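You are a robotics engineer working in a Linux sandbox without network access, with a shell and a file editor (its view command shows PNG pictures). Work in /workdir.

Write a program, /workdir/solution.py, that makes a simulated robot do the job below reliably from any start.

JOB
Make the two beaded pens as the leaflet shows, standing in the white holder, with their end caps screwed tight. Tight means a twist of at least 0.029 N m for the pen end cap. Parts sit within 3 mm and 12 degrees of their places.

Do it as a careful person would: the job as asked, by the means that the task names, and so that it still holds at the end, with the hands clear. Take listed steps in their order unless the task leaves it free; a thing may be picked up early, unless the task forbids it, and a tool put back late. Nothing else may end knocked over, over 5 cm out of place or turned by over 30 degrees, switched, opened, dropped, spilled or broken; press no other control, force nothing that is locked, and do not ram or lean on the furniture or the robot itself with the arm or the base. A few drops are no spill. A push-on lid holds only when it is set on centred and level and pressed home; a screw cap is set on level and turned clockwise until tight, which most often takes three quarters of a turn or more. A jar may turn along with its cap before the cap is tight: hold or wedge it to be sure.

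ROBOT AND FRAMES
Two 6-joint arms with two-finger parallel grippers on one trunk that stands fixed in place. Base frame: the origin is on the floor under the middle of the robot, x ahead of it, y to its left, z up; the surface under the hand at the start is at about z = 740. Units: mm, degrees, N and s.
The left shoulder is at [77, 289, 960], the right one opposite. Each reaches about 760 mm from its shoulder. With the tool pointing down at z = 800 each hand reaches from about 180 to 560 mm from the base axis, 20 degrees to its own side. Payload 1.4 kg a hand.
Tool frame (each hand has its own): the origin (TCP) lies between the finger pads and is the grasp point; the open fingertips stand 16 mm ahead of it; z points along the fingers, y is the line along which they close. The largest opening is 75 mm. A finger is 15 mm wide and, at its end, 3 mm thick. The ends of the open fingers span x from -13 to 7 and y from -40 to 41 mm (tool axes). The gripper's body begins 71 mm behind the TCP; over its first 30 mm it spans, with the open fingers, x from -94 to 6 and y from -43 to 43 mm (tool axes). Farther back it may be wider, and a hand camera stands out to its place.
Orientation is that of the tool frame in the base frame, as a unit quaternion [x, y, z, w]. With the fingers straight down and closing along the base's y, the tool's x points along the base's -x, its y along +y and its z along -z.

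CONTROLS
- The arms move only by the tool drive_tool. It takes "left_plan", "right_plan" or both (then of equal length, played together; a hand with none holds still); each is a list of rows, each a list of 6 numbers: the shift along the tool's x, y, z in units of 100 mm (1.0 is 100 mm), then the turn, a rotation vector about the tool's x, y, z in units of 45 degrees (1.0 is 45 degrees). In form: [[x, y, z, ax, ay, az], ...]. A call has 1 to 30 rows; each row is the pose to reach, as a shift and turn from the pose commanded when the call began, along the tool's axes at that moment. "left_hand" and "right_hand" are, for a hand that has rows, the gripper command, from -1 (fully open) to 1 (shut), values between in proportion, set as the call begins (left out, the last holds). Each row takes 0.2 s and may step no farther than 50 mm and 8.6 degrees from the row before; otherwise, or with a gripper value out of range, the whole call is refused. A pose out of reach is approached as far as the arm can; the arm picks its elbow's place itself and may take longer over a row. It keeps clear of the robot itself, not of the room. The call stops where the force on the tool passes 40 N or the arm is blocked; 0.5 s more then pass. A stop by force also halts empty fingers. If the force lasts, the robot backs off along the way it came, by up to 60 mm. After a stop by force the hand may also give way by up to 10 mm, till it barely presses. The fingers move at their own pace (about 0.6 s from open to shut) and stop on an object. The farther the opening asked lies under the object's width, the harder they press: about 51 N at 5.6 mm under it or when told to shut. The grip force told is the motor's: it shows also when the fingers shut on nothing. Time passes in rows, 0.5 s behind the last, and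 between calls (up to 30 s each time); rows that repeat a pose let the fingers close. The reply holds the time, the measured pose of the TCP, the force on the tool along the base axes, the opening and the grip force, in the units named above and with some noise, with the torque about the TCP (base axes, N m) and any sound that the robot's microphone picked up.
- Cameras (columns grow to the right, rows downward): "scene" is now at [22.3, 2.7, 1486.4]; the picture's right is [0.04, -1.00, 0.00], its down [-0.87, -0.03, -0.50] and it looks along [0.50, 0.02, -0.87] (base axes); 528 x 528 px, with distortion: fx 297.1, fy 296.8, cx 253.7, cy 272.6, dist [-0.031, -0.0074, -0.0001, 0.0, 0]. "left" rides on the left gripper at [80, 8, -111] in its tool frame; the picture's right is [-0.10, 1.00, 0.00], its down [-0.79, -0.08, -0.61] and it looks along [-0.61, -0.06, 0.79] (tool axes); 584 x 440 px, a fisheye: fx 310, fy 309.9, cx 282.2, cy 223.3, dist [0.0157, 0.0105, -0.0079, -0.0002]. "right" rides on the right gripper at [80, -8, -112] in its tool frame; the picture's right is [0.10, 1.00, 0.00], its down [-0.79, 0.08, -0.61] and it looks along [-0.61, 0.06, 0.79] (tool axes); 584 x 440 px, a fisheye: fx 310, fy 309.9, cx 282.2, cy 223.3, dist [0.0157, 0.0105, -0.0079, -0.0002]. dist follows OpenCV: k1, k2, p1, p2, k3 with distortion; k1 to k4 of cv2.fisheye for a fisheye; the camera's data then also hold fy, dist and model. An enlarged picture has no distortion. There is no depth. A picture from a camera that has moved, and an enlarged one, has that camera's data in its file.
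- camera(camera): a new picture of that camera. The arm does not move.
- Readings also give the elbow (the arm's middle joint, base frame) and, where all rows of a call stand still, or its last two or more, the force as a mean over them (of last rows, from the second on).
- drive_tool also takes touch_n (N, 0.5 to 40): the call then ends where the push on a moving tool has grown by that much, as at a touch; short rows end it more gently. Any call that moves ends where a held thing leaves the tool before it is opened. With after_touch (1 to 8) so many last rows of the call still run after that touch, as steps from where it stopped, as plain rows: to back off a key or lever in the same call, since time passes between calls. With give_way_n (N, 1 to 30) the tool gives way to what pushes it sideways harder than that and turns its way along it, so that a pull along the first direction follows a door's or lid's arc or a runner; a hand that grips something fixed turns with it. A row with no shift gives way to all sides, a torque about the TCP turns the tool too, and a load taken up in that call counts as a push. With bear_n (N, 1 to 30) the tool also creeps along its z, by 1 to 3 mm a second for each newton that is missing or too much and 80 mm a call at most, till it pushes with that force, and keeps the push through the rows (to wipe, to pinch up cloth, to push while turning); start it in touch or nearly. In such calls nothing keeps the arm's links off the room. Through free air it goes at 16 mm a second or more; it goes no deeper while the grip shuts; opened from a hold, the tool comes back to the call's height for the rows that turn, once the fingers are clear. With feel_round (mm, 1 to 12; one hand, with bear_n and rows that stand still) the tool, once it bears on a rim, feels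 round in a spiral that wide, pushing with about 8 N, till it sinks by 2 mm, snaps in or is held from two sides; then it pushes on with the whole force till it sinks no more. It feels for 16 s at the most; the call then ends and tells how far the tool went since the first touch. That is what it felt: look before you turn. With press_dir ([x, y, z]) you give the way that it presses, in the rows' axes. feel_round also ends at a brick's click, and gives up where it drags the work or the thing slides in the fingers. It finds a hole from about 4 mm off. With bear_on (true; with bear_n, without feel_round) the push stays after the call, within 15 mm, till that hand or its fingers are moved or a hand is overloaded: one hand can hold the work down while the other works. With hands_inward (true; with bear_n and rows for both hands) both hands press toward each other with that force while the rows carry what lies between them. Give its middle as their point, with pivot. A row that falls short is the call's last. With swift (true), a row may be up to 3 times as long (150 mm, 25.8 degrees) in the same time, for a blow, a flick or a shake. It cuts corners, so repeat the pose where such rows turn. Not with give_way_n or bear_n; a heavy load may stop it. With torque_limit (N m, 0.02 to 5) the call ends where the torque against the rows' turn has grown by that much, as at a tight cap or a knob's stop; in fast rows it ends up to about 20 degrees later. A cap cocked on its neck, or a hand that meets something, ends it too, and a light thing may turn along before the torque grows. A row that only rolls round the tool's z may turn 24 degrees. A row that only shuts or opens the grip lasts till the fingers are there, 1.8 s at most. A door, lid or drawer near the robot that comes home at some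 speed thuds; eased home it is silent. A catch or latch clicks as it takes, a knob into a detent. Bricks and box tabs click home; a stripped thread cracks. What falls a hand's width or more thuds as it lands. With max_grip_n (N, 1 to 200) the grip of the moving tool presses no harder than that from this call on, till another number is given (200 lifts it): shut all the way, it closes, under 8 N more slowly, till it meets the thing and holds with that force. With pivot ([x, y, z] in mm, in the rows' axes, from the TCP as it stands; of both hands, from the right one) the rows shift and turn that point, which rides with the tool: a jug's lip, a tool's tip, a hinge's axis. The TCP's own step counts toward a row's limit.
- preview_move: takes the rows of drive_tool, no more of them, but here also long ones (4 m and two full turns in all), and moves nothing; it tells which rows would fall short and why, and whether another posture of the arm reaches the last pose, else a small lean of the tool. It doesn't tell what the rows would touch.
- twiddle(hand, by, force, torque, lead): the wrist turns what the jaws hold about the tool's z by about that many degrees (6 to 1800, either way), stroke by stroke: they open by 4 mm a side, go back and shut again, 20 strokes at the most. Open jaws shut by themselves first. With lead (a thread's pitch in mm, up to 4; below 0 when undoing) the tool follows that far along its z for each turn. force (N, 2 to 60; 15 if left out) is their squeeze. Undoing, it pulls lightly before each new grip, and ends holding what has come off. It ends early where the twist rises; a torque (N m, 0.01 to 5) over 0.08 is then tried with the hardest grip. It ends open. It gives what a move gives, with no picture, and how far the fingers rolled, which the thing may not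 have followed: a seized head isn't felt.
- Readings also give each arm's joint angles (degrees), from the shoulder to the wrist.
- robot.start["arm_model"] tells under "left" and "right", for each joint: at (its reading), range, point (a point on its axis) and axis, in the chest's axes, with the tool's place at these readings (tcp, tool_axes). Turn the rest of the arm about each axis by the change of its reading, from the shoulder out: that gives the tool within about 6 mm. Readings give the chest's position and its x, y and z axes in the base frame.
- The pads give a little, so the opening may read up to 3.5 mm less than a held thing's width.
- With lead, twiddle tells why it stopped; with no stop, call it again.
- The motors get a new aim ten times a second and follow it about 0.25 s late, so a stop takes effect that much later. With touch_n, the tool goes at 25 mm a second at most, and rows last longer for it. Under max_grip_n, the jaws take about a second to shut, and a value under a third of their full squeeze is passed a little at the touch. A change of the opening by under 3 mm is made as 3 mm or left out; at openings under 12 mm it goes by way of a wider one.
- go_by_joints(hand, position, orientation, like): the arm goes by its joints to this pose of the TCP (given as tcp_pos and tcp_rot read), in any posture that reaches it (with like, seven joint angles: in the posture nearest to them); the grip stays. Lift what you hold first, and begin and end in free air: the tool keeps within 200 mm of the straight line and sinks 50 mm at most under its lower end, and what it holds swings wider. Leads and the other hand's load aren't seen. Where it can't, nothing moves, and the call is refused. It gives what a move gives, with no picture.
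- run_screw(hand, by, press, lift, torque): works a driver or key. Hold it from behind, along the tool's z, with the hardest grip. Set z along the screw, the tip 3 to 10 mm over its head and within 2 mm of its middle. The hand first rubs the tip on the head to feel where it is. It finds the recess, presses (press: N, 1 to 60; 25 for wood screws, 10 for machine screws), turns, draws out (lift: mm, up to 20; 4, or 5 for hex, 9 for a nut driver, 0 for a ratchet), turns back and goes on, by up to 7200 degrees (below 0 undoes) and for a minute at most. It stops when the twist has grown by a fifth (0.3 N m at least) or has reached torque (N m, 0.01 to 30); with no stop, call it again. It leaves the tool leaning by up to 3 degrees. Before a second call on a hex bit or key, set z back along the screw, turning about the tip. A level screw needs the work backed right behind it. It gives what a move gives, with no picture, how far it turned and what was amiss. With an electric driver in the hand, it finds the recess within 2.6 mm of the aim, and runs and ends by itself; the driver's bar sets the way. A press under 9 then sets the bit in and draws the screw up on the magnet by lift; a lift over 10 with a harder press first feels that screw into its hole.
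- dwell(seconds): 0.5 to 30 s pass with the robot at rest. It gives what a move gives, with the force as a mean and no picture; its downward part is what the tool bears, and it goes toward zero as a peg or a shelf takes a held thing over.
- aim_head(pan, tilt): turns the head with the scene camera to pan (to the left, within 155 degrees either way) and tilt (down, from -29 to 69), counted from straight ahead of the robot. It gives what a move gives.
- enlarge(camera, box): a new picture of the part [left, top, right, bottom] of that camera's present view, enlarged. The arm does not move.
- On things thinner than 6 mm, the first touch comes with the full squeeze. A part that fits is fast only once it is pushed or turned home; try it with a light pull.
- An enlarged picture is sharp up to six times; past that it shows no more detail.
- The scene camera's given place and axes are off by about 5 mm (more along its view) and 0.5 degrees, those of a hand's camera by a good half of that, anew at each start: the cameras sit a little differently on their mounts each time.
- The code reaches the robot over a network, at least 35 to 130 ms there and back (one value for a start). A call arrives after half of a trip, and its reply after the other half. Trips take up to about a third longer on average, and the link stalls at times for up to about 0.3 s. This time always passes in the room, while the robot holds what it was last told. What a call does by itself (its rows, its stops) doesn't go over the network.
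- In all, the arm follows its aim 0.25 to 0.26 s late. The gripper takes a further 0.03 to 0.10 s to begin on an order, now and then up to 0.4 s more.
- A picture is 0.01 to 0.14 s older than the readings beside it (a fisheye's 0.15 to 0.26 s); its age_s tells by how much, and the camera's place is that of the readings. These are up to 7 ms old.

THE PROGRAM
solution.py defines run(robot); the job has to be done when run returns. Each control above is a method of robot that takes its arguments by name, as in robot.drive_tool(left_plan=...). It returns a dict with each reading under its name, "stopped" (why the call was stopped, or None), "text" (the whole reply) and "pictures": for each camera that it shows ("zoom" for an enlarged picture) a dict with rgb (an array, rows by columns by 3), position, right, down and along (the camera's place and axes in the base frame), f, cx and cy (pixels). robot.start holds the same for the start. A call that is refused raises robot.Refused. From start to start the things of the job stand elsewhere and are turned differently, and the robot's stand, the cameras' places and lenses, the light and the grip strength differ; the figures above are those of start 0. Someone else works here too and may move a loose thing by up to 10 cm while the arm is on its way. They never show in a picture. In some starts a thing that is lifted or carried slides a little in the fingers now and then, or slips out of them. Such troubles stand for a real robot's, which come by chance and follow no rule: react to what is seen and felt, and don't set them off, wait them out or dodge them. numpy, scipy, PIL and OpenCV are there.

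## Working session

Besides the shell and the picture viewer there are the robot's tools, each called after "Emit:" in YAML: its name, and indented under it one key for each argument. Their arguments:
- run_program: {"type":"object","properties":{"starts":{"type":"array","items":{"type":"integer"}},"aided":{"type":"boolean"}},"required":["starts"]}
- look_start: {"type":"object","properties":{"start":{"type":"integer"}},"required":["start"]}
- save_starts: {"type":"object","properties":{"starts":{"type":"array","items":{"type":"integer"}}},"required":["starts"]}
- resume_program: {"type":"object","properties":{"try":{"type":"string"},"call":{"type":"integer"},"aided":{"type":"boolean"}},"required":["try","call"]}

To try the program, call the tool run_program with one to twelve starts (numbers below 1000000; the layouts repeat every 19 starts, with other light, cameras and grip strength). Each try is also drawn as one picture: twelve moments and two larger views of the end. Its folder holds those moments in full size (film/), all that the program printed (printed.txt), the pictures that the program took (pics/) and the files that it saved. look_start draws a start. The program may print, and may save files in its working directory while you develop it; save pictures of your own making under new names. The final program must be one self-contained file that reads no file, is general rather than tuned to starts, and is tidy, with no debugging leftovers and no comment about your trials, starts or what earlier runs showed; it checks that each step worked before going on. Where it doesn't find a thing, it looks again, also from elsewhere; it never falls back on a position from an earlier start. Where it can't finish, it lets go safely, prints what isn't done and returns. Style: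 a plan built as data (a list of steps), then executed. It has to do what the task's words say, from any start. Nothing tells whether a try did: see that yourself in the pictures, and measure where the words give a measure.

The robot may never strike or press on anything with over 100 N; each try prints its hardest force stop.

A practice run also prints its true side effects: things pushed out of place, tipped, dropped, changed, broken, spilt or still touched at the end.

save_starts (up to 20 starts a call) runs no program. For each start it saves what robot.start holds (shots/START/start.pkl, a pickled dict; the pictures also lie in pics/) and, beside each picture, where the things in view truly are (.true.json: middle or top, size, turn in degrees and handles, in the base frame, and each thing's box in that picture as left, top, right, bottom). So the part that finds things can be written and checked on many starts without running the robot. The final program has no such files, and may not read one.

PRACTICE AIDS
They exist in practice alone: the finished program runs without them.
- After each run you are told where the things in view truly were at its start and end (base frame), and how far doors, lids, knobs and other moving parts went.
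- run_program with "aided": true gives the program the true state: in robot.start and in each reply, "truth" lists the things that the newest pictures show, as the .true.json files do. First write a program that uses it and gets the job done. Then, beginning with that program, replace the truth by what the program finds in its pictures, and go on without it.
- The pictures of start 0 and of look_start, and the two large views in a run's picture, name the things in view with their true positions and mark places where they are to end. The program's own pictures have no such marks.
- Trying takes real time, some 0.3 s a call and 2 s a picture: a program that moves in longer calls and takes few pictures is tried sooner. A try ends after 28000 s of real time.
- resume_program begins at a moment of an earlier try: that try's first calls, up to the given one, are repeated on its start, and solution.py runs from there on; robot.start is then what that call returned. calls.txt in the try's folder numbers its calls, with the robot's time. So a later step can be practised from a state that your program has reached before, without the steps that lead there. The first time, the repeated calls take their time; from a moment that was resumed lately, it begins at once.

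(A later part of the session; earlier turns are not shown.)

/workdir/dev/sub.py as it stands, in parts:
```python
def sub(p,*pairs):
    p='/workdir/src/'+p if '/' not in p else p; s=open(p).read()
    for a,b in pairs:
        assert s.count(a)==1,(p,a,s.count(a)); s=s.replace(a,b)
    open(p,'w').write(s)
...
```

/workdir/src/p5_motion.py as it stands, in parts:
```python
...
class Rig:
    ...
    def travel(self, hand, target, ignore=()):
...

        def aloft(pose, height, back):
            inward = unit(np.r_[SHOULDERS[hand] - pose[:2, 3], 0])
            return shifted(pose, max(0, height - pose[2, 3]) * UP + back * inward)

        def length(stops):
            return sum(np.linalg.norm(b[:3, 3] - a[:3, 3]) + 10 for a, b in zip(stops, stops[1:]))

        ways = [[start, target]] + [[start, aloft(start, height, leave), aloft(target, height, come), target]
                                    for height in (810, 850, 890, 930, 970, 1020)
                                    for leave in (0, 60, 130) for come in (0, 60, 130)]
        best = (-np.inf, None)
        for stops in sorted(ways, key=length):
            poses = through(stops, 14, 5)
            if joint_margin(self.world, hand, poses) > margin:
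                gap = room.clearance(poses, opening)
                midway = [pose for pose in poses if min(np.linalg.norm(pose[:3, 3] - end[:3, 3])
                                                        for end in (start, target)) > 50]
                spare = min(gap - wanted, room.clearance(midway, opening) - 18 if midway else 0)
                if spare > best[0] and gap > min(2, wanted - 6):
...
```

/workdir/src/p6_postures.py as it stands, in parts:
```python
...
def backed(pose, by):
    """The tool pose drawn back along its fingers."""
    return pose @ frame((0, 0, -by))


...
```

```bash
cd /workdir; cat src/p8_skills.py
```

```text
# ---------------------------------------------------------------- skills

class Finder(Rig):
    """Looking for things."""

    def __init__(self, robot):
        super().__init__(robot)
        for name in FURNITURE:
            self.world.put(name, None, frame(), ON_TABLE, SHAPES[name])
        for name in SEATS:
            self.world.seat(name)

    def along(self, name, *heights):
        return [self.world.point(name, height * UP) for height in heights]

    def park(self, hand):
        if np.linalg.norm(self.world.point(hand) - parked(hand)[:3, 3]) > 30:
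            self.travel(hand, parked(hand))

    def look(self, camera, names, points=None, margin=10.0, least=FOUND):
        """Take a picture and fit these things in it. Tells for each whether it was found."""
        view = self.picture(camera, points, margin)
        return [self.world.fit(view, name, least) for name in names]

    def see(self, camera, names, points=None, margin=10.0):
        """Look, where the last of the things has to be found; if it isn't, look again more widely."""
        if not self.look(camera, names, points, margin)[-1]:
            self.world.doubt(names[-1])
            if not self.look(camera, names, points, margin + 10)[-1]:
                raise Trouble("the %s is not where it was" % names[-1])

    def find(self, name, view, known):
        """Search a view of the table for a piece of furniture and check it in a closer one."""
        world, before = self.world, self.world.pose(name)
        poses = sweep(view, world.pose("scene camera"), marks(world, name), near=before[:3, 3] if known else None)
        for pose in [before] * known + poses:
            if (known or name == "holder") and pose[:3, 0] @ before[:3, 0] < 0:
                pose = pose @ frame(rot=turn(z=180))
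            world.put(name, None, pose, (12, 12, 0.02, 0.02, 0.02, 4))
            if self.look("scene", [name], [world.point(name, 20 * UP)], 120, least=0.5)[0]:
                world.loosen(name, (4, 4, 0, 0, 0, 1))
                return True
        world.put(name, None, before, ON_TABLE)
        return False

    def find_furniture(self):
        world, missing, known = self.world, FURNITURE, "backdrop" in self.world.things
        for hand in SHOULDERS:
            self.park(hand)
        for pan, tilt in ((0, 58), (25, 50), (-25, 50)):
            self.robot.aim_head(pan=pan, tilt=tilt)
            self.picture("scene")
            view = self.picture("scene", [(*corner, TABLE) for corner in itertools.product(*WORK_AREA)], 0)
            missing = [name for name in missing if not self.find(name, view, known)]
            if not missing:
                break
        if not known:
            if missing:
                raise Trouble("the %s is not to be found" % missing[0])
            pose, solids = backdrop(world)
            world.put("backdrop", None, pose, np.zeros(6), solids)

    def survey(self, hand, *names):
        """Look at furniture from near by, which also shows how the arm's readings are off."""
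        world = self.world
        self.park(OTHER[hand])
        for name in names:
            self.travel(hand, vantage(world, hand, [world.point(name, 20 * UP)], 250, 60, subject=list(world.things)))
            self.see(hand, [hand, name])

    def inspect(self, name):
        """Tells whether a pen or a part is where it is believed to be, looking from up to two sides."""
        world, parent = self.world, self.world.things[name].parent
        hand, points = nearer_hand(world.point(name)), [solid.middle for solid in world.bodies([name], None)]
        self.park(OTHER[hand])
        for aside in (-30, 30):
            self.travel(hand, vantage(world, hand, points, 200, 25 if points[0][2] > TABLE + 60 else 45,
                                      [bearing(hand, points[0]) + aside], subject=[name, parent]))
            self.look(hand, [hand] + [other for other in world.lineage(name) if other in FURNITURE])
            if self.look(hand, [parent] * (parent in PENS_AT_REST) + [name], points, 50, least=0.58)[-1]:
                return True
        return False

    def examine(self, name, place):
        """Look at a place from several sides. Tells whether the loose thing is there, and learns how it lies."""
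        world, hand = self.world, nearer_hand(place[:3, 3])
        guesses, evidence = first_guesses(name, place, 30), 0
        self.park(OTHER[hand])
        for count, (aside, slope) in enumerate(((0, 65), (-55, 40), (55, 40), (0, 35))):
            middle = guesses[0][1][:3, 3]
            self.travel(hand, vantage(world, hand, [middle], 170 if name in PARTS else 230, slope,
                                      [bearing(hand, middle) + aside]))
            self.look(hand, [hand, min(FURNITURE, key=lambda other: np.linalg.norm(world.point(other) - middle))])
            view = self.picture(hand, [middle], 28 if name in PARTS else 110)
            guesses = refined(world, view, name, guesses)[:14]
            score, pose, _ = guesses[0]
            if score < 0.04 + 0.13 * count:
                return False
            if name.endswith("round"):
                evidence += bore_evidence(world, view, pose[:3, 3])
                pose = frame(pose[:3, 3], aligning(UP, bore_axis(evidence)))
        world.put(name, None, pose @ frame(-bulk(name)), (2, 2, 2, *[0.5 if name.endswith("round") else 2.5] * 3))
        return True

    def retrieve(self, name):
        """Search for a pen or a part that has fallen or been moved: from the head, then from a hand."""
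        world = self.world
        last = np.r_[world.point(name, bulk(name))[:2], TABLE + 15]
        hand = nearer_hand(last)
        for camera, value in (("scene", 130), (hand, 0), ("scene", 400), (hand, -50), (hand, 50)):
            self.park(OTHER[hand])
            if camera == "scene":
                self.park(hand)
                view = self.picture(camera, [last], value)
            else:
                self.travel(hand, vantage(world, hand, [last], 260, 65, [bearing(hand, last) + value]))
                view = self.picture(hand)
            places = [(*refined(world, view, name, first_guesses(name, place, 90))[0][:2], place)
                      for place in itertools.islice(loose_places(world, view, name), 10)]
            for score, pose, place in sorted(places, key=lambda found: -found[0])[:2]:
                if score > 0.05 and self.examine(name, frame(pose[:3, 3], place[:3, :3])):
                    return
        raise Trouble("the %s is not to be found" % name)


class Maker(Finder):
    """The steps of the job."""

    def __init__(self, robot):
        super().__init__(robot)
        self.holes = {}    # for each pen, the mouth of its hole in the holder's axes
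        self.put = None    # the orientation in which the thing in hand is to be brought
        self.taken = None  # the pose in which the hand took it

    def hole(self, name):
        """The mouth of the hole for this pen, in the holder's axes: the pink pen stands to the left."""
        if not self.holes:
            holes = [np.array([x, 0, HOLDER_TOP]) for x in HOLES]
            self.holes = dict(zip(PENS_AT_REST, sorted(holes, key=lambda hole: -self.world.point("holder", hole)[1])))
        return self.holes[name]

    def land(self, name, base):
        """Enter a pen as standing in the holder, or a part as resting on what its pen bears so far."""
        world = self.world
        if base == "holder":
            return world.put(name, base, frame((*self.hole(name)[:2], HOLE_FLOOR)), IN_HOLE)
        height = CAP_SEAT if PARTS[name].solids is CAP else BARREL_TOP + sum(PARTS[n].height for n in world.borne(base))
        spin = heading((inverse(world.pose(base)) @ world.pose(name))[:2, 0])
        world.put(name, base, frame(height * UP, turn(z=spin)), (0.4, 0.4, 0.4, 2, 2, 15))

    def close_in(self, hand, name, spot, rot, margin):
        """Bring the open fingers round a spot, given in a thing's axes, checking by eye."""
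        world = self.world
        self.move(hand, backed(tool_at(world.point(name, spot), rot), 3), step=12)
        for within in np.outer(np.linspace(1, 2, 6), (1.8, 1.2, 2.0)):
            self.creep(hand, world.point(hand, GRASP), world.point(name, spot), rot, 0.7 * within, tries=3)
            self.see(hand, [name], [world.point(name, spot)], margin)
            if (np.abs((world.point(name, spot) - world.point(hand, GRASP)) @ rot) < within).all():
                return
        raise Trouble("the fingers don't come round the " + name)

    def seize(self, hand, name, width, force):
        """Shut the fingers on something of about this width."""
        if not max(EMPTY, width - 3) < self.grip(hand, 0, force) < width + 1.5:
            self.grip(hand, width + 12)
            raise Trouble("the fingers missed the " + name)

    def upright(self, hand, name, foot):
        """The tool pose at which the held thing stands upright on a point."""
        held = inverse(self.world.pose(hand)) @ self.world.pose(name)
        rot = aligning(self.put @ held[:3, 2], UP) @ self.put
        return frame(foot - rot @ held[:3, 3], rot)

    def lean(self, name):
        return np.degrees(np.arccos(min(1, self.world.pose(name)[2, 2])))

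    # ------------------------------------------------------------ pens

    def take_pen(self, name):
        world = self.world
        if world.lost(name):
            self.retrieve(name)
        hand, hold, grasp, self.put = pen_grasp(world, name, world.point("holder", self.hole(name)))
        self.park(OTHER[hand])
        self.grip(hand, 22)
        self.travel(hand, backed(world.pose(name) @ grasp, 44))
        self.see(hand, [hand, world.things[name].parent or name])
        self.see(hand, [name], self.along(name, 20, 140), 30)
        self.close_in(hand, name, carry(grasp, GRASP), (world.pose(name) @ grasp)[:3, :3], 55)
        self.seize(hand, name, ROD_WIDTH, 200)
        self.taken = world.pose(hand)
        world.pinch(name, hand, hold)
        self.move(hand, shifted(world.pose(hand), 35 * UP), step=12)
        self.see(hand, [name], self.along(name, 40, 140))

    def pass_on(self, name, hold, width):
        """The other hand takes over a held pen at this height on it."""
        world, giver = self.world, self.world.things[name].parent
        hand = OTHER[giver]
        tool = relay_grasp(world, hand, name, hold)
        self.grip(hand, width + 18)
        self.travel(hand, backed(tool, 45))
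        self.see(hand, [hand, name])
        self.close_in(hand, name, hold * UP, tool[:3, :3], 55)
        self.seize(hand, name, width, 200)
        world.pinch(name, hand, hold)
        self.grip(giver, world.opening[giver] + 18)
        self.move(giver, backed(world.pose(giver), 45))

    def hang(self, name):
        """Turn a held pen upright in free air. If it has swung or slid in the fingers, pass it over and back."""
        world = self.world
        for _ in range(5):
            hand = world.things[name].parent
            self.park(OTHER[hand])
            self.travel(hand, at_meeting(hand, 70))
            if grip_on(world, name)[0] < BARREL_TOP:
                self.pass_on(name, 120, ROD_WIDTH)
                continue
            world.shake(name, 1.5, 3)
            if not self.look("scene", [name], self.along(name, 0, 120), 30, least=0.6)[0]:
                trace_swing(world, self.picture("scene", [MEETING], 150), name)
                self.see("scene", [name], self.along(name, 0, ROD_TOP), 30)
            hold, tilt = grip_on(world, name)
            if hold < ROD_TOP - 10 and 55 < tilt < 96:
                return hand
            self.move(hand, at_meeting(hand, np.clip(tilt, 35, 80)))
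            self.pass_on(name, np.clip(hold - 85, 22, 40), BARREL_WIDTH)
        raise Trouble("the %s does not stay put in the fingers" % name)

    def stand_pen(self, name):
        world = self.world
        if world.things[name].parent == "holder":
            return
        if world.things[name].parent not in SHOULDERS:
            self.take_pen(name)
        hand = self.hang(name)
        watcher, yaw = OTHER[hand], heading(self.put[:, 2])

        def span(*heights):
            return [world.point("holder", self.hole(name)) + z * UP for z in heights]

        self.travel(hand, self.upright(hand, name, span(20)[0]))
        self.travel(watcher, vantage(world, watcher, span(0, 40, 80), 260, 25, (yaw - 80, yaw + 80), subject=["holder"]))
        world.shake(name, 1.5, 2)
        self.see(watcher, ["holder"])
        self.look(hand, [name])
        for height in (10, 5, 5, 5, 5, 5, 5, 5):
            self.see(watcher, ["holder", name], span(-10, 130))
            self.look(hand, [name], self.along(name, 40, 140))
            tip = world.point(name) - span(0)[0]
            if self.lean(name) > 2.5 or tip[2] > 13:
                self.move(hand, self.upright(hand, name, span(height)[0]), step=4)
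            elif np.linalg.norm(tip[:2]) > 1.6:
                self.creep(hand, world.point(name), span(height)[0], np.eye(3), (1, 1, 3), tries=3)
            else:
                break
        if not self.creep(hand, world.point(name), span(-23)[0], np.eye(3), (2.5, 2.5, 3.5), step=9, tries=7):
            raise Trouble("the %s does not go into its hole" % name)
        self.grip(hand, 30)
        self.land(name, "holder")
        self.move(hand, backed(world.pose(hand), 45))
        self.see(watcher, ["holder", name], span(-10, 130))

    # ------------------------------------------------------------ beads and caps

    def take_part(self, name, pen_name):
        world, part = self.world, PARTS[name]
        if world.lost(name):
            self.retrieve(name)
        loose = world.things[name].parent is None
        hand, grasp, self.put = part_grasp(world, name, world.point(pen_name, ROD_TOP * UP))
        self.park(OTHER[hand])
        self.grip(hand, part.across(grasp) + 12)
        self.travel(hand, shifted(backed(world.pose(name) @ grasp, 35), 10 * UP))
        self.see(hand, [hand, world.things[name].parent or name])
        self.close_in(hand, name, carry(grasp, GRASP), (world.pose(name) @ grasp)[:3, :3], 30)
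        self.seize(hand, name, part.across(grasp), 15)
        self.look(hand, [name], self.along(name, part.hold), 20)
        self.taken = world.pose(hand)
        world.pinch(name, hand, part.hold, part.faces)
        if loose and part.faces:
            world.loosen(name, (0.7, 0.7, 0.7, 4, 4, 4))
        self.move(hand, shifted(world.pose(hand), 25 * UP), step=5)
        self.look(hand, [name], self.along(name, part.hold), 20)

    def foot(self, name, pen_name):
        """Where a part's foot is from the rod's top."""
        return self.world.point(name) - self.world.point(pen_name, ROD_TOP * UP)

    def entered(self, name, pen_name):
        """Tells whether the rod's top is inside a part. A cap then clings to the thread and must not be lifted."""
        foot = self.foot(name, pen_name)
        return foot[2] < -2 and np.linalg.norm(foot[:2]) < (4.5 if PARTS[name].solids is CAP else 2.5)

    def watch(self, name, pen_name, low=-20, high=20):
        """Look with both hands' cameras at a held part and at the rod or, where that is hidden, its last bead."""
        world, hand = self.world, self.world.things[name].parent
        span, marks = self.along(pen_name, ROD_TOP + low, ROD_TOP + high), [pen_name] + world.borne(pen_name)[-1:]
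        for margin in (10, 25, 45):
            views = [self.picture(camera, span, margin) for camera in (OTHER[hand], hand)]
            seen = np.array([(any(world.fit(view, mark) for mark in marks), world.fit(view, name)) for view in views])
            if seen[0, 0] and seen[:, 1].any():
                return
            world.doubt(pen_name)
            world.doubt(name)
        raise Trouble("the %s is not to be seen at the rod" % name)

    def bring(self, name, pen_name):
        """Bring a part over the rod's top, with the other hand's camera watching from the side."""
        world = self.world
        if world.things[name].parent not in SHOULDERS:
            self.take_part(name, pen_name)
        hand, yaw = world.things[name].parent, heading(self.put[:, 2])
        span = self.along(pen_name, *ROD_TOP + np.array([-40, -20, 0, 10]))
        self.travel(hand, self.upright(hand, name, span[2] + 16 * UP))
        self.travel(OTHER[hand], vantage(world, OTHER[hand], span, 225, 15, (yaw - 100, yaw + 100),
                                         (self.upright(hand, name, span[2]), world.opening[hand]),
                                         [pen_name, *world.borne(pen_name)]))
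        world.loosen(pen_name, (0, 0, 0, 0.5, 0.5, 0))
        world.shake(name, 1.2, 1.5)
        self.watch(name, pen_name, -110, 30)
        return hand

    def guide(self, hand, name, pen_name, foot, within, **options):
        """Creep till a part's foot is at this place from the rod's top."""
        goal = self.world.point(pen_name, ROD_TOP * UP) + foot
        self.creep(hand, self.world.point(name), goal, np.eye(3), within, **options)

    def enter(self, hand, name, pen_name):
        """Lower a part round the rod's top; where it catches on it, lift it and try a little aside."""
        world = self.world
        for aside in [(0, 0)] * 2 + [0.8 * turn(z=yaw)[:2, 0] for yaw in range(0, 720, 144)]:
            for _ in range(3):
                if self.lean(name) > 4:
                    self.move(hand, self.upright(hand, name, world.point(pen_name, ROD_TOP * UP) + 8 * UP), step=3)
                self.guide(hand, name, pen_name, np.r_[aside, 4.5], (0.7, 0.7, 2.5))
                self.watch(name, pen_name)
                if (np.abs(self.foot(name, pen_name) - np.r_[aside, 4]) < (0.9, 0.9, 4)).all():
                    break
            above = self.aim[hand][:3, 3]
            self.guide(hand, name, pen_name, np.r_[aside, -5.5], (1.3, 1.3, 2), tries=2, step=10)
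            self.watch(name, pen_name, -35, 15)
            if self.entered(name, pen_name):
                return
            self.nudge(hand, above + 2 * UP - self.aim[hand][:3, 3])
            world.loosen(pen_name, (0, 0, 0, 0.5, 0.5, 0))
            world.shake(name, 1, 3)
            self.watch(name, pen_name)
        raise Trouble("the %s does not go over the rod" % name)

    def release(self, name, pen_name):
        hand = self.world.things[name].parent
        self.grip(hand, self.world.opening[hand] + 19)
        self.land(name, pen_name)

    def thread(self, name, pen_name):
        """Put a bead on the rod, or the cap on its thread."""
        if self.world.things[name].parent == pen_name:
            return
        hand = self.bring(name, pen_name)
        self.enter(hand, name, pen_name)
        depth, within = (6, 1.6) if PARTS[name].solids is CAP else (14, 3)
        self.guide(hand, name, pen_name, -depth * UP, (2, 2, within), tries=2)
        self.release(name, pen_name)
        self.move(hand, backed(self.world.pose(hand), 50))
        self.see(OTHER[hand], [pen_name, name], self.along(pen_name, 60, 160))

    def tighten(self, name, pen_name):
        """One hand holds the barrel; the other turns the cap stroke by stroke until it resists."""
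        world, hold = self.world, CAP_HOLD - CAP_SEAT
        self.thread(name, pen_name)
        holder, rot, tilt, first, last = screwing_postures(world, pen_name, name)
        hand = OTHER[holder]

        def miss():
            return world.point(name, hold * UP) - world.point(hand, GRASP)

        def swing(to, lead, **options):
            """Turn the hand about the cap, with its command shifted by lead. Tells if it got through."""
            start = to + wrap(heading(self.world.pose(hand)[:3, 2]) - to)
            poses = [shifted(world.reading_for(hand, tool_at(world.point(name, hold * UP), stance(yaw, tilt))), lead)
                     for yaw in np.linspace(start, to, int(abs(to - start) / 7) + 2)[1:]]
            return self.play(hand, through([self.aim[hand], *poses], 45, 8) + poses[-1:] * 2, **options)

        self.park(hand)
        self.grip(holder, 26)
        self.travel(holder, backed(tool_at(world.point(pen_name, BARREL_HOLD * UP), rot), 45))
        self.see(holder, [holder, "holder", pen_name])
        self.close_in(holder, pen_name, BARREL_HOLD * UP, rot, 65)
        self.seize(holder, pen_name, BARREL_WIDTH, 200)
        world.loosen(pen_name, (0, 0, 0, 1, 1, 0))
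        self.grip(hand, STROKE_OPENING)
        self.travel(hand, backed(tool_at(world.point(name, (hold + 12) * UP), stance(first, tilt)), 22))
        self.see(hand, [hand, pen_name, name], self.along(pen_name, 60, 165))
        self.close_in(hand, name, hold * UP, stance(first, tilt), 25)
        forth = back = self.aim[hand][:3, 3] - world.read_pose[hand][:3, 3]
        swing(last, forth)
        forth = forth + miss()
        turned, stops = 0, 0
        while stops < 3:
            if turned > 2600:
                raise Trouble("the %s does not come tight" % name)
            world.loosen(pen_name, (0, 0, 0, 0.5, 0.5, 0))
            swing(first, back)
            back = back + 0.7 * miss()
            self.see(hand, [name], self.along(name, -25, 12))
            self.creep(hand, world.point(hand, GRASP), world.point(name, hold * UP), stance(first, tilt), (2, 1.3, 2), tries=4)
            self.seize(hand, name, 12, 200)
            through_it = swing(last, forth - 2 * UP, torque_limit=0.08 if turned < 1700 else 0.05)
            stops = 0 if through_it else stops + 1
            turned += max(10, wrap(first - heading(world.pose(hand)[:3, 2])))
            self.grip(hand, STROKE_OPENING)
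        self.move(hand, backed(shifted(world.pose(hand), 10 * UP), 22))
        self.grip(holder, 26)
        self.move(holder, backed(world.pose(holder), 45))
        world.loosen(pen_name, (0, 0, 0, 1, 1, 0))
        self.see(hand, [pen_name, name], self.along(pen_name, 100, 165))

    # ------------------------------------------------------------ getting clear

    def disengage(self):
        """Ease off, let go of what stands, and draw both hands out of the work."""
        world = self.world
        for hand in SHOULDERS:
            self.play(hand, through([self.aim[hand], world.read_pose[hand]], 10, 5))
        for hand in sorted(SHOULDERS, key=lambda hand: -world.point(hand)[2]):
            if world.borne(hand):
                self.play(hand, through([self.aim[hand], shifted(self.aim[hand], 40 * UP)], 6, 5))
            elif Room(world, hand).clearance([world.pose(hand)], world.opening[hand]) < 15:
                self.grip(hand, max(world.opening[hand], 26))
                self.play(hand, through([self.aim[hand], backed(self.aim[hand], 45)], 12, 5))

    def suppose_fall(self, name, base):
        """A thing has left the fingers: it fell on its base or its old place if it was over one, else it is lost."""
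        world, foot = self.world, self.world.point(name)
        for enter in (lambda: self.land(name, base), lambda: world.seat(name)):
            enter()
            if np.linalg.norm((world.point(name) - foot)[:2]) < 10:
                return world.doubt(name)
        world.lose(name, foot)

    def recover(self, name=None, base="holder", *_):
        """After a trouble with a thing that is to go on a base: get clear, and see where everything is now."""
        world, movable = self.world, name in SEATS
        world.setbacks += [world.pose(hand) for hand in SHOULDERS]
        if movable and world.things[name].parent in SHOULDERS:
            if world.opening[world.things[name].parent] < EMPTY:
                self.suppose_fall(name, base)
            elif name in PARTS and self.entered(name, base):
                self.release(name, base)
        self.disengage()
        self.find_furniture()
        if movable and world.things[name].parent not in SHOULDERS and not world.lost(name) and not self.inspect(name):
            world.lose(name, world.point(name))

    def withdraw(self):
        for hand in SHOULDERS:
            self.park(hand)

    def give_up(self):
        """Set down what a hand still holds, if possible where it was taken, and withdraw."""
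        world = self.world
        self.disengage()
        for hand in SHOULDERS:
            for name in world.borne(hand):
                if world.opening[hand] > EMPTY:
                    with contextlib.suppress(Trouble):
                        self.travel(hand, shifted(self.taken, 30 * UP))
                    down = shifted(self.aim[hand], (self.taken[2, 3] - world.point(hand)[2]) * UP)
                    self.play(hand, through([self.aim[hand], down], 4, 5), touch_n=6)
                    self.grip(hand, world.opening[hand] + 14)
                world.lose(name, world.point(name))
                self.move(hand, backed(world.pose(hand), 45))
        self.withdraw()
```

```bash
cd /workdir; sed -n 225,262p /tmp/fake/log4.txt | cut -c1-260; cat src/p9_plan.py; cat dev/dry.sh
```

```text
133  269.0 play left 3 {'max_grip_n': 200, 'left_hand': 1.0} at [525.7   7.  910.1] err [ 0.13 -0.04  0.38] 0.0 F [0.1, 0.1, 0.2] w 11.5 0.1  
134  272.4 play left 14 {'torque_limit': 0.08} at [532.3  13.  909.1] err [ 0.82 -0.48  0.73] 0.0 F [0.1, 0.1, 0.2] w 11.5 0.1 torque 
135  273.2 play left 1 {'max_grip_n': 200, 'left_hand': 0.36} at [531.5  13.5 908.4] err [-0.76  0.49 -0.68] 0.0 F [0.1, 0.1, 0.2] w 24.0 0.1  
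136  276.6 play left 14  at [525.2   7.1 912.4] err [-0.1   0.01  1.83] 0.0 F [0.1, 0.1, 0.2] w 24.0 0.1  
137  277.6 play left 2  at [524.6   6.9 906.3] err [-0.08 -0.31 -1.57] 0.0 F [0.1, 0.1, 0.2] w 24.0 0.1  
138  278.8 play left 3  at [525.    6.7 910.5] err [ 0.08 -0.49 -0.75] 0.0 F [0.1, 0.1, 0.2] w 24.0 0.1  
138  278.8 == seize left left cap
139  280.0 play left 3 {'max_grip_n': 200, 'left_hand': 1.0} at [524.8   7.4 910.2] err [-0.07  0.28 -1.  ] 0.0 F [0.1, 0.1, 0.2] w 11.5 0.1  
140  283.4 play left 14 {'torque_limit': 0.08} at [531.6  14.3 906.4] err [ 0.27  0.82 -1.93] 0.0 F [0.1, 0.1, 0.2] w 11.5 0.1 torque 
141  284.2 play left 1 {'max_grip_n': 200, 'left_hand': 0.36} at [532.2  15.3 905.6] err [ 0.62  1.02 -0.85] 0.0 F [0.1, 0.1, 0.2] w 24.0 0.1  
142  285.4 play left 3  at [530.4  29.1 932.2] err [ 0.25 -0.75  0.26] 0.0 F [0.1, 0.1, 0.2] w 24.0 0.1  
143  286.2 play right 1 {'max_grip_n': 200, 'right_hand': 0.31} at [531.9  -2.3 806.6] err [-0.65  0.26 -2.07] 0.0 F [-0.3, -0.2, 0.6] w 26.0 0.1  
144  287.4 play right 3  at [536.9 -44.3 820.1] err [-0.9  -0.12 -1.83] 0.0 F [-0.3, -0.2, 0.6] w 26.0 0.1  
144  287.4 == stand_pen teal pen
144  287.4 == take_pen teal pen
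144  287.4    cheapest the teal pen 0.7
144  287.4 == park left
145  292.4 play left 22  at [ 356.7  341.6 1068.5] err [-0.37 -0.17 -1.5 ] 0.0 F [0.1, 0.1, 0.2] w 24.0 0.1  
146  293.2 play right 1 {'max_grip_n': 200, 'right_hand': 0.41} at [537.3 -43.8 818.2] err [-0.57  0.34 -3.77] 0.0 F [-0.3, -0.2, 0.6] w 22.0 0.1  
146  293.2 TROUBLE no free way for the right arm
146  293.2 == recover teal pen
146  293.2 == disengage
147  294.0 play left 1  at [ 356.8  341.2 1067.4] err [ 0.14 -0.4  -1.07] 0.0 F [0.1, 0.1, 0.2] w 24.0 0.1  
148  294.8 play right 1  at [536.2 -44.1 816.3] err [-1.17 -0.34 -1.91] 0.0 F [-0.3, -0.2, 0.6] w 22.0 0.1  
149  295.6 play right 1 {'max_grip_n': 200, 'right_hand': 0.31} at [537.  -44.4 818.4] err [-0.33 -0.55  0.23] 0.0 F [-0.3, -0.2, 0.6] w 26.0 0.1  
150  297.0 play right 4  at [541.9 -85.7 833.4] err [-0.92  0.43  0.29] 0.0 F [-0.3, -0.2, 0.6] w 26.0 0.1  
150  297.0 == park left
150  297.0 == park right
152  303.8 play right 28  at [ 356.4 -341.3 1068.9] err [-0.71  0.4  -1.1 ] 0.0 F [-0.3, -0.2, 0.6] w 26.0 0.1  
152  303.8 == inspect teal pen
152  303.8 == park right
152  303.8    cheapest a look 0.2
153  308.0 play left 18  at [389.4 -25.3 843.3] err [ 0.11 -0.09 -0.25] 0.0 F [0.1, 0.1, 0.2] w 24.0 0.1  
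153  308.0 == stand_pen teal pen
153  308.0 == take_pen teal pen
153  308.0    cheapest the teal pen 0.7
153  308.0 == park left
154  312.2 play left 18  at [ 357.5  342.2 1070.5] err [0.41 0.49 0.46] 0.0 F [0.1, 0.1, 0.2] w 24.0 0.1  


# ---------------------------------------------------------------- the job

PLAN = [
    ("find_furniture",),
    ("survey", "right", "right board", "holder"),
    ("survey", "left", "left board", "holder", "rest"),
    ("stand_pen", "pink pen"),
    ("thread", "white round", "pink pen"),
    ("thread", "beige faceted", "pink pen"),
    ("thread", "yellow flower", "pink pen"),
    ("thread", "pink round", "pink pen"),
    ("thread", "left cap", "pink pen"),
    ("tighten", "left cap", "pink pen"),
    ("stand_pen", "teal pen"),
    ("thread", "purple round", "teal pen"),
    ("thread", "blue star", "teal pen"),
    ("thread", "orange faceted", "teal pen"),
    ("thread", "green round", "teal pen"),
    ("thread", "right cap", "teal pen"),
    ("tighten", "right cap", "teal pen"),
    ("withdraw",),
]
ATTEMPTS = 6


def carry_out(maker, step, troubles):
    """Do a step of the plan, recovering from troubles. Tells whether it got done."""
    skill, *things = step
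    maker.world.setbacks.clear()
    for attempt in range(ATTEMPTS):
        try:
            if attempt:
                maker.recover(*things)
            getattr(maker, skill)(*things)
            return True
        except troubles as trouble:
            print("%s: %s" % (" / ".join(step), trouble))
    return False


def run(robot):
    maker, troubles = Maker(robot), (Trouble, robot.Refused, np.linalg.LinAlgError)
    for done, step in enumerate(PLAN):
        if not carry_out(maker, step, troubles):
            print("Not done:", "; ".join(" / ".join(left) for left in PLAN[done:]))
            carry_out(maker, ("give_up",), troubles)
            return
    print("Both pens are made.")
cd /workdir; (python3 dev/fake.py 0 1 2 3 4 5 6 7 8 9 > /tmp/f1.txt 2>&1 & python3 dev/fake.py 10 11 12 13 14 15 16 17 18 > /tmp/f2.txt 2>&1; wait); cat /tmp/f1.txt /tmp/f2.txt | grep -v "all done" | sed 's/screwing the cap of the/screw/g'
```

```bash
cd /workdir; cat src/p6_postures.py; cat dev/hook.py; cat dev/x8.py; cat dev/build.py
```

```text
# ---------------------------------------------------------------- choosing postures

BARREL_HOLD = 57.0  # where the barrel is held against turning, from the pen's tip
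CAP_HOLD = 154.5    # where the cap is taken on its thread
STROKE_OPENING = 24.0
MEETING = np.array([340.0, 0.0, 990.0])  # a place in free air that both hands reach
ACROSS = {"left": -12, "right": 12}  # a turn of the hand that shows its load to the other one


def tool_at(point, rot):
    return frame(point - rot @ GRASP, rot)


def backed(pose, by):
    """The tool pose drawn back along its fingers."""
    return pose @ frame((0, 0, -by))


def bearing(hand, point):
    return heading(point[:2] - SHOULDERS[hand])


def nearer_hand(point):
    return min(SHOULDERS, key=lambda hand: np.linalg.norm(point[:2] - SHOULDERS[hand]))


def at_meeting(hand, tilt):
    return tool_at(MEETING, stance(bearing(hand, MEETING), tilt))


def grip_on(world, name):
    """The height at which a pen is held, and the tool's tilt at which it hangs upright."""
    tool = inverse(world.pose(name)) @ world.pose(world.things[name].parent)
    return carry(tool, GRASP)[2], np.degrees(np.arctan2(-tool[2, 0], -tool[2, 2]))


def strain(world, hand, *poses):
    """A cost for coming near the joints' limits, or near a pose in which the step at hand has gone wrong."""
    margin = joint_margin(world, hand, poses)
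    apart = [untwist(inverse(setback) @ poses[0]) / np.repeat([80, 15], 3) for setback in world.setbacks]
    return np.inf if margin < 0 else max(0, 18 - margin) ** 2 / 8 + 12 * sum(np.exp(-gap @ gap) for gap in apart)


def hidden(world, hand, tool, bodies, points, margin):
    """The share of the points that these bodies hide from the hand's camera at a tool pose."""
    eye = carry(tool, world.things[hand + " camera"].seat[:3, 3])
    return np.any([solid.covers(eye, np.array(points), margin) for solid in bodies], axis=0).mean()


def crowding(gap, wanted):
    """A cost for coming nearer to something than wanted."""
    return 100 * max(0, 1 - gap / wanted) ** 2 + 1000 * (gap < 0)


def cheapest(options, further_cost, what=None):
    """From (cost, option) pairs, the one that costs least with its further cost; what, if named, must be had."""
    best = (900, None)
    for cost, option in sorted(options, key=lambda pair: pair[0]):
        if cost >= best[0]:
            break
        best = min(best, (cost + further_cost(option), option), key=lambda pair: pair[0])
    if what and best[1] is None:
        raise Trouble("no posture for " + what)
    return best


def vantage(world, hand, points, distance, slope, way=None, worker=None, subject=()):
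    """A tool pose from which the hand's camera sees the points well.

    It looks down by about slope; way holds the headings it should rather look along; worker is the
    other hand's pose and opening at that time; subject names things that don't count as in the way.
    """
    middle, room = np.mean(points, axis=0), Room(world, hand, other=worker)
    mount = world.things[hand + " camera"].seat[:3, 3]
    screens = Room(world, hand, ignore=[n for n in world.things if n in subject or OTHER[hand] in world.lineage(n)])
    options = []
    for aside, tilt, scale, above in itertools.product(range(-90, 91, 10), range(0, 81, 10), (1, 1.2, 1.5, 1.9),
                                                       (17, 27)):
        yaw = bearing(hand, middle) + aside
        rot = stance(yaw, tilt)
        eye = middle - distance * scale * rot @ turn(y=-above) @ UP
        pose = frame(eye - rot @ mount, rot)
        off = np.abs(wrap(yaw - np.array(way))).min() if way else aside / 3
        cost = (off / 9) ** 2 + ((90 - tilt - above - slope) / 9) ** 2 + 25 * (scale - 1) + (above > 20)
        if cost < 80:
            options.append((cost + strain(world, hand, pose), pose))

    def further_cost(pose):
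        sight = np.linspace(carry(pose, mount), middle, 20)
        return (crowding(room.clearance([pose], 75), 25) + 150 * hidden(world, hand, pose, screens.bodies, points, 6)
                + crowding((cdist(sight, room.other[:, :3]) - room.other[:, 3]).min(), 20))

    return cheapest(options, further_cost, "a look")[1]


def pen_grasp(world, name, hole):
    """How to take a lying pen by its rod: the hand, the place, the tool's pose in the pen's axes and its
    orientation over the hole."""
    pose, options = world.pose(name), []
    axis, depth = pose[:3, 2], 4 if world.things[name].parent else 0
    slope = aligning(axis * [1, 1, 0], axis)
    rooms = {hand: Room(world, hand, ignore=[name, OTHER[hand]]) for hand in SHOULDERS}
    for hand, hold, back in itertools.product(SHOULDERS, (120, 102, 91, 136), (0, 10, 20, 30)):
        def at_rod(point, rot):
            return backed(tool_at(point + hold * UP, rot), -depth)

        def fitness(tools):
            cost = strain(world, hand, *tools)
            return cost if cost > 60 else cost + crowding(rooms[hand].clearance(tools, 22) + 2, 10)

        grasps = {lean: at_rod(0, pose[:3, :3].T @ turn(*axis * lean) @ slope @ stance(heading(axis), -back))
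                  for lean in range(-42, 43, 7)}
        cost, grasp = cheapest([((lean / 12) ** 2, grasp) for lean, grasp in grasps.items()],
                               lambda grasp: fitness([pose @ grasp, backed(pose @ grasp, 40)]))
        more, put = cheapest([((aside / 12) ** 2, stance(bearing(hand, hole) + aside, 90 - back))
                              for aside in range(-30, 31, 10)],
                             lambda rot: fitness([at_rod(hole + height * UP, rot) for height in (20, -25)]))
        options.append((cost + more + ((back - 20) / 5) ** 2 + (hold - 116) ** 2 / 50, (hand, hold, grasp, put)))
    return cheapest(options, lambda option: 0, "the " + name)[1]


def relay_grasp(world, hand, name, hold):
    """The tool pose in which a hand takes over a pen from the other one, at this height on it."""
    room, lean = Room(world, hand, ignore=[name]), aligning(UP, world.pose(name)[:3, 2])
    tools = [(tilt - 70, tool_at(world.point(name, hold * UP), lean @ stance(yaw, tilt)))
             for yaw in range(0, 360, 10) for tilt in (70, 80)]
    return cheapest([(cost + strain(world, hand, tool, backed(tool, 45)), tool) for cost, tool in tools],
                    lambda tool: crowding(room.clearance([tool, backed(tool, 45)], 30), 30), "taking over the " + name)[1]


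def part_grasp(world, name, top):
    """How to take a part: the hand, the tool's pose in the part's axes, and its orientation over the rod's top."""
    part, pose = PARTS[name], world.pose(name)
    point, loose = carry(pose, part.hold * UP), world.things[name].parent not in BOARDS
    lying = pose[2, 2] < 0.9
    yaws = np.arange(0, 360, 90 if lying and part.faces == 2 else 360 / part.faces if part.faces and not lying else 10)
    rooms = {hand: Room(world, hand, ignore=[name, OTHER[hand]]) for hand in SHOULDERS}
    screens = Room(world, "left", ignore=[name] + [n for n in world.things if world.point(n)[2] > point[2] + 10]).bodies

    def taking(hand, tilt):
        def further_cost(grasp):
            tool = pose @ grasp
            gap = rooms[hand].clearance([tool, backed(tool, 30)], part.across(grasp) + 12)
            return (crowding(gap + 2 * loose, 4 + 2 * loose)
                    + 20 * hidden(world, hand, tool, screens, point + np.outer((-5, 5), UP), 3))

        options = []
        for yaw in yaws:
            grasp = backed(tool_at(part.hold * UP, stance(yaw, tilt)), 1.5 * loose)
            tool = pose @ grasp
            options.append(((wrap(heading(tool[:, 1]) - 90 - bearing(hand, point)) / 30) ** 2
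                            + strain(world, hand, tool, shifted(tool, 25 * UP)), grasp))
        return cheapest(options, further_cost)

    def putting(hand, tilt):
        def further_cost(tool):
            others = [solid for solid in rooms[hand].bodies if np.linalg.norm((solid.middle - top)[:2]) > 20]
            return (crowding(rooms[hand].clearance([shifted(tool, 10 * UP), backed(tool, 50)], part.width + 12), 9)
                    + 30 * hidden(world, hand, tool, others, top + np.outer((-30, -15, 0, 15), UP), 3))

        tools = {aside: tool_at(top + part.hold * UP, stance(bearing(hand, top) + aside, tilt))
                 for aside in range(-40, 41, 10)}
        return cheapest([(((aside - ACROSS[hand]) / 20) ** 2
                          + strain(world, hand, shifted(tool, 20 * UP), shifted(tool, -20 * UP)), tool)
                         for aside, tool in tools.items()], further_cost)

    hand, tilt = cheapest([(((tilt - 33) / 7) ** 2 + 40 * (hand != nearer_hand(point)), (hand, tilt))
                           for hand in SHOULDERS for tilt in [*range(24, 58, 3), 63, 70, 77, 84]],
                          lambda option: taking(*option)[0] + putting(*option)[0], "the " + name)[1]
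    return hand, taking(hand, tilt)[1], putting(hand, tilt)[1][:3, :3]


def screwing_postures(world, name, cap_name):
    """Which hand holds the pen's barrel and how; the other's tilt, and its first and last heading in a stroke."""
    barrel, cap = world.point(name, BARREL_HOLD * UP), world.point(name, CAP_HOLD * UP)
    stack = [other for other in world.things if name in world.lineage(other)]
    neighbour = world.bodies([other for other in world.things if "holder" in world.lineage(other) and other not in stack], None)
    asides, options = np.arange(-80, 81, 10), []
    for holder in SHOULDERS:
        room = Room(world, holder, ignore={OTHER[holder], *stack} - {cap_name})
        for aside, tilt in itertools.product(range(-80, 81, 5), range(64, 73, 2)):
            tool = tool_at(barrel, stance(bearing(holder, barrel) + aside, tilt))
            cost = (aside / 40) ** 2 + strain(world, holder, tool)
            if cost < 60:
                options.append((cost + crowding(room.clearance([tool, backed(tool, 40)], 26), 7), (holder, tool)))

    def strokes(option):
        turner = OTHER[option[0]]
        room = Room(world, turner, ignore=stack, other=(option[1], 12))
        yaws, choices = bearing(turner, cap) + asides, []
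        for tilt in range(26, 67, 8):
            tools = [tool_at(cap, stance(yaw, tilt)) for yaw in yaws]
            costs = [strain(world, turner, tool) for tool in tools]
            costs = [cost if cost > 60 else cost + 2 * crowding(room.clearance([tool], STROKE_OPENING), 14)
                     for cost, tool in zip(costs, tools)]
            blind = [60 * hidden(world, turner, tool, neighbour, cap - np.outer((0, 15), UP), 10) for tool in tools]
            choices += [(max(costs[k:k + n + 1]) + blind[k + n] + (8 - n) ** 2 + ((tilt - 34) / 10) ** 2
                         + (asides[k] + 5 * n) ** 2 / 900, (tilt, yaws[k + n], yaws[k]))
                        for n in range(3, 9) for k in range(len(yaws) - n)]
        return min(choices)

    holder, tool = cheapest(options, lambda option: strokes(option)[0], "screwing the cap of the " + name)[1]
    return holder, tool[:3, :3], *strokes((holder, tool))[1]


# ================================================================ DEV ONLY
import pickle, time, traceback
np.set_printoptions(precision=2, suppress=True, linewidth=200)
LOGF = open('log.txt', 'w'); REC = []; LAST = []; STATE = dict(n=0, t=0)
def say(*a): print('%3d %6.1f' % (STATE['n'], STATE['t']), *a, file=LOGF, flush=True)
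class Recorder:
    def __init__(s, robot): s.r = robot; s.start = robot.start; s.Refused = robot.Refused; s.keep('start', {}, robot.start)
    def keep(s, name, kw, r):
        q = {k: v for k, v in r.items() if k != 'pictures'}
        q['pictures'] = {c: {a: b for a, b in p.items() if a != 'rgb'} for c, p in (r.get('pictures') or {}).items()}
        REC.append((name, kw, q)); STATE['t'] = r.get('time_s', STATE['t'])
    def __getattr__(s, name):
        def call(**kw):
            r = getattr(s.r, name)(**kw); STATE['n'] += 1; s.keep(name, kw, r); return r
        return call
_reg = register
def register(*a, **k):
    r = _reg(*a, **k); k = len(a) > 6 and not a[6]
    if k: say('      plain %.2f against %.2f' % (r[2], LAST[2]))
    if not k or r[2] > max(0.7, LAST[2] + 0.15): LAST[:] = r
    return r
def overlay(W, v, names):
    im = (v.rgb * 255).astype(np.uint8).copy(); cam = v.camera + ' camera'; every = [*W.things, *SHOULDERS]
    for n in [m for m in every if any(k == m or (k in FURNITURE and k in W.lineage(m)) for k in names)]:
        pose = inverse(W.pose(cam)) @ W.pose(n); o = Outline(v, pose, W.solids(n), W.bodies([m for m in every if m != n], cam))
        for q in v.pixels(carry(pose, o.points)):
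            cv2.circle(im, tuple(int(round(a * 16)) for a in q), 12, (255, 0, 0) if 'pink' not in n and 'orange' not in n else (0, 255, 0), -1, cv2.LINE_AA, 4)
    return im
def versus(W, name):
    T = REC[-1][2].get('truth') if REC else None
    if T and name in W.things and W.things[name].parent in SHOULDERS:
        c = W.point(name, (PARTS[name].height / 2 if name in PARTS else 76) * UP); t = min(T, key=lambda t: np.linalg.norm(t['centre'] - W.point(W.things[name].parent, GRASP)) + 500 * (('able pen' in t['name']) != (name not in PARTS)))
        say('      held', name, 'true-belief', (t['centre'] - c).round(1), 'tilt true', t['tilt'], 'belief %.0f' % np.degrees(np.arccos(W.pose(name)[2, 2])))
_fit = World.fit
def fit(W, v, name, *a, **k):
    ok = _fit(W, v, name, *a, **k); say('   fit', v.camera, name, 'OK' if ok else 'FAIL', '%.2f' % LAST[2], LAST[0])
    versus(W, name)
    v.names = getattr(v, 'names', []) + [name]
    if STATE.get('draw', True): cv2.imwrite('ov_%03d.jpg' % STATE['n'], overlay(W, v, v.names)[:, :, ::-1], [cv2.IMWRITE_JPEG_QUALITY, 88])
    return ok
World.fit = fit
_play = Rig.play
def play(s, hand, poses, **k):
    ok = _play(s, hand, poses, **k); r = s.reply; e = untwist(inverse(poses[-1]) @ s.world.read_pose[hand])
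    say('play', hand, len(poses), {a: round(b, 2) if isinstance(b, float) else b for a, b in k.items()} or '', 'at', s.world.point(hand).round(1), 'err', s.world.read_pose[hand][:3, 3] - poses[-1][:3, 3], '%.1f' % np.linalg.norm(e[3:]),
        'F', r[hand + '_wrist_force'], 'w', r[hand + '_gripper_width'], r[hand + '_grip_force'], r['stopped'] or '', ' | '.join(l for l in r['text'].split('\n') if l and not any(l.startswith(x) for x in ('left_', 'right_', 'left j', 'right j', 'time_s', 'chest', 'head', 'truth')))[:260])
    return ok
Rig.play = play
def _traced(name):
    f = getattr(Maker, name)
    def g(s, *a, **k):
        say('==', name, *[x for x in a if isinstance(x, str)]); r = f(s, *a, **k); return r
    setattr(Maker, name, g)
for _n in [*vars(Maker), *vars(Finder)]:
    if callable(getattr(Maker, _n)) and _n not in ('close_in', 'look', 'see', 'along', 'hole', 'upright', 'lean', 'watch', 'guide', 'foot', 'entered', '__init__'): _traced(_n)
_watch=Maker.watch
def watch(s,*a,**k):
    r=_watch(s,*a,**k); say('WATCHED',s.foot(*a[:2]),'lean %.1f'%s.lean(a[0])); return r
Maker.watch=watch
def from_truth(T):
    out = {}; caps = sorted([x for x in T if x['name'] == 'pen end cap'], key=lambda x: x['centre'][1])
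    for n, c, y in (('right board', caps[0], 30), ('left board', caps[1], -30)):
        R = turn(z=c['yaw']); out[n] = frame((*(c['centre'] - R @ [0, y, 0])[:2], 740), R)
    P = [x for x in T if x['name'] == 'beadable pen']; R = turn(z=P[0]['yaw'])
    out['rest'] = frame((*(np.mean([p['centre'] for p in P], 0) - R @ [3, 0, 0])[:2], 740), R)
    H = [x for x in T if x['name'] == 'pen holder'][0]; out['holder'] = frame((*H['centre'][:2], 740), turn(z=H['yaw']))
    return out
def checkpoint(m, tag):
    pickle.dump({k: v for k, v in vars(m).items() if k not in ('robot', 'reply', 'lenses')} | {'lenses': {h: {a: b for a, b in vars(v).items() if a not in ('rgb', 'hsv', 'maps')} for h, v in m.lenses.items()}} | {'world': {k: v for k, v in vars(m.world).items() if k != 'things'}, 'things': {n: (t.parent, t.seat) for n, t in m.world.things.items()}}, open('ck_%03d.pkl' % STATE['n'], 'wb')); say('CHECKPOINT', tag)
def restore(robot, data):
    m = Maker.__new__(Maker); d = pickle.loads(data); W = World.__new__(World); W.setbacks = []; vars(W).update(d.pop('world'))
    S = dict({n: p.solids for n, p in PARTS.items()}, **{'left board': BOARD, 'right board': BOARD, 'rest': REST, 'holder': HOLDER, 'pink pen': pen('pink'), 'teal pen': pen('teal')})
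    W.things = {n: Thing(p, s, S.get(n, [])) for n, (p, s) in d.pop('things').items()}
    for h, v in list(d['lenses'].items()): d['lenses'][h] = View.__new__(View); vars(d['lenses'][h]).update(v)
    if 'backdrop' in W.things: W.things['backdrop'].solids = backdrop(W)[1]
    vars(m).update(d); m.world, m.robot, m.reply = W, robot, robot.start; return m
def run(robot):
    try: main(Recorder(robot))
    except Exception: say(traceback.format_exc()); print(traceback.format_exc()[-600:])
    pickle.dump(REC, open('rec.pkl', 'wb'))
def tell(tag):
    T=[r for r in REC if r[2].get('truth')][-1][2]['truth']
    say('TRUTH',tag,*['%s %s yaw %s tilt %s z %s |'%(t['name'][-6:],t['centre'][:2],t['yaw'],t['tilt'],t['foot_top_z'][0]) for t in T if t['name'] in('pen end cap','beadable pen','pen holder') and (t['centre'][2]>800 or t['name']=='pen holder')])
def resync(m):
    m.world.take_readings(m.robot.start if 'left_tcp_pos' in m.robot.start else m.robot.dwell(seconds=0.5))
    if not hasattr(m,'aim'): m.aim=dict(m.world.read_pose)
_co=carry_out
def carry_out(m,step,tr):
    r=_co(m,step,tr); checkpoint(m,' '.join(step)); return r
_T=Trouble.__init__
def _ti(s,*a): say('TROUBLE',*a); _T(s,*a)
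Trouble.__init__=_ti
_rf=refined
def refined(W,v,name,g):
    r=_rf(W,v,name,g); say('   refined',v.camera,name,len(g),'%.2f'%r[0][0],r[0][1][:3,3],'axis',r[0][1][:3,2])
    if v.camera!='scene' and v.lens is None:
        old=W.things[name]; W.things[name]=Thing(None,r[0][1]@frame(-bulk(name)),old.solids); cv2.imwrite('ov_%03d.jpg'%STATE['n'],overlay(W,v,[name])[:,:,::-1]); W.things[name]=old
    return r
def main(robot): real_run(robot)
"build.py [experiment [checkpoint.pkl]] -> solution.py"
import sys,glob,base64
s=''.join(open(f).read() for f in sorted(glob.glob('/workdir/src/p*.py')))
if len(sys.argv)>1:
    s=s.replace('\ndef run(robot):','\ndef real_run(robot):')+open('/workdir/dev/hook.py').read()
    if len(sys.argv)>2: s+='import base64\nCK=base64.b64decode(%r)\nSTATE["n"]=%d\n'%(base64.b64encode(open(sys.argv[2],'rb').read()),int(sys.argv[2].split("_")[-1][:-4]))
    s+=open(f'/workdir/dev/{sys.argv[1]}.py').read()
compile(s,'solution.py','exec'); open('/workdir/solution.py','w').write(s)
```

```bash
cd /workdir; python3 - <<'E'
exec(open('/workdir/dev/sub.py').read())
sub('p5_motion.py',('''        ways = [[start, target]] + [[start, aloft(start, height, leave), aloft(target, height, come), target]
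                                    for height in (810, 850, 890, 930, 970, 1020)
                                    for leave in (0, 60, 130) for come in (0, 60, 130)]
''','''        ways = [[start, target]] + [[*out, aloft(out[-1], height, leave), aloft(target, height, come), target]
                                    for out in ([start], [start, backed(start, 45)])
                                    for height in (810, 850, 890, 930, 970, 1020)
                                    for leave in (0, 60, 130) for come in (0, 60, 130)]
'''))
E
cat dev/sub.py; python3 dev/build.py x8; time bash dev/dry.sh
```

```text
def sub(p,*pairs):
    p='/workdir/src/'+p if '/' not in p else p; s=open(p).read()
    for a,b in pairs:
        assert s.count(a)==1,(p,a,s.count(a)); s=s.replace(a,b)
    open(p,'w').write(s)
def between(p,a,b,new):
    p='/workdir/src/'+p; s=open(p).read(); i=s.index(a); j=s.index(b,i+1) if b else len(s); open(p,'w').write(s[:i]+new+s[j:])
Both pens are made.
0 margin 2 calls 281 pics 99 sim 543 cpu 40  []
Both pens are made.
1 margin 12 calls 267 pics 99 sim 531 cpu 39  []
Both pens are made.
2 margin 7 calls 300 pics 99 sim 552 cpu 55  []
Both pens are made.
3 margin 6 calls 282 pics 98 sim 549 cpu 42  []
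stand_pen / teal pen: no free way for the right arm
Both pens are made.
4 margin 11 calls 291 pics 99 sim 573 cpu 37  [('screw teal pen', 28)]
Both pens are made.
5 margin 5 calls 294 pics 99 sim 548 cpu 45  [('screw teal pen', 50)]
Both pens are made.
6 margin 9 calls 270 pics 98 sim 540 cpu 30  [('screw teal pen', 44)]
Both pens are made.
7 margin 3 calls 280 pics 98 sim 559 cpu 35  [('screw teal pen', 34)]
Both pens are made.
8 margin 2 calls 297 pics 99 sim 568 cpu 36  []
Both pens are made.
9 margin 12 calls 276 pics 99 sim 550 cpu 35  [('the blue star', 26)]
Both pens are made.
10 margin 13 calls 288 pics 99 sim 571 cpu 38  []
Both pens are made.
11 margin 3 calls 293 pics 99 sim 555 cpu 45  []
Both pens are made.
12 margin 7 calls 295 pics 99 sim 561 cpu 41  []
Both pens are made.
13 margin 6 calls 296 pics 102 sim 569 cpu 38  [('the teal pen', 25), ('screw teal pen', 31)]
Both pens are made.
14 margin 4 calls 292 pics 99 sim 559 cpu 44  []
Both pens are made.
15 margin 6 calls 275 pics 99 sim 564 cpu 45  []
Both pens are made.
16 margin 11 calls 287 pics 97 sim 562 cpu 36  []
Both pens are made.
17 margin 8 calls 280 pics 99 sim 547 cpu 34  []
Both pens are made.
18 margin 4 calls 277 pics 97 sim 537 cpu 41  [('screw teal pen', 23)]
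real	6m34.751s
user	12m31.436s
sys	0m0.631s
```

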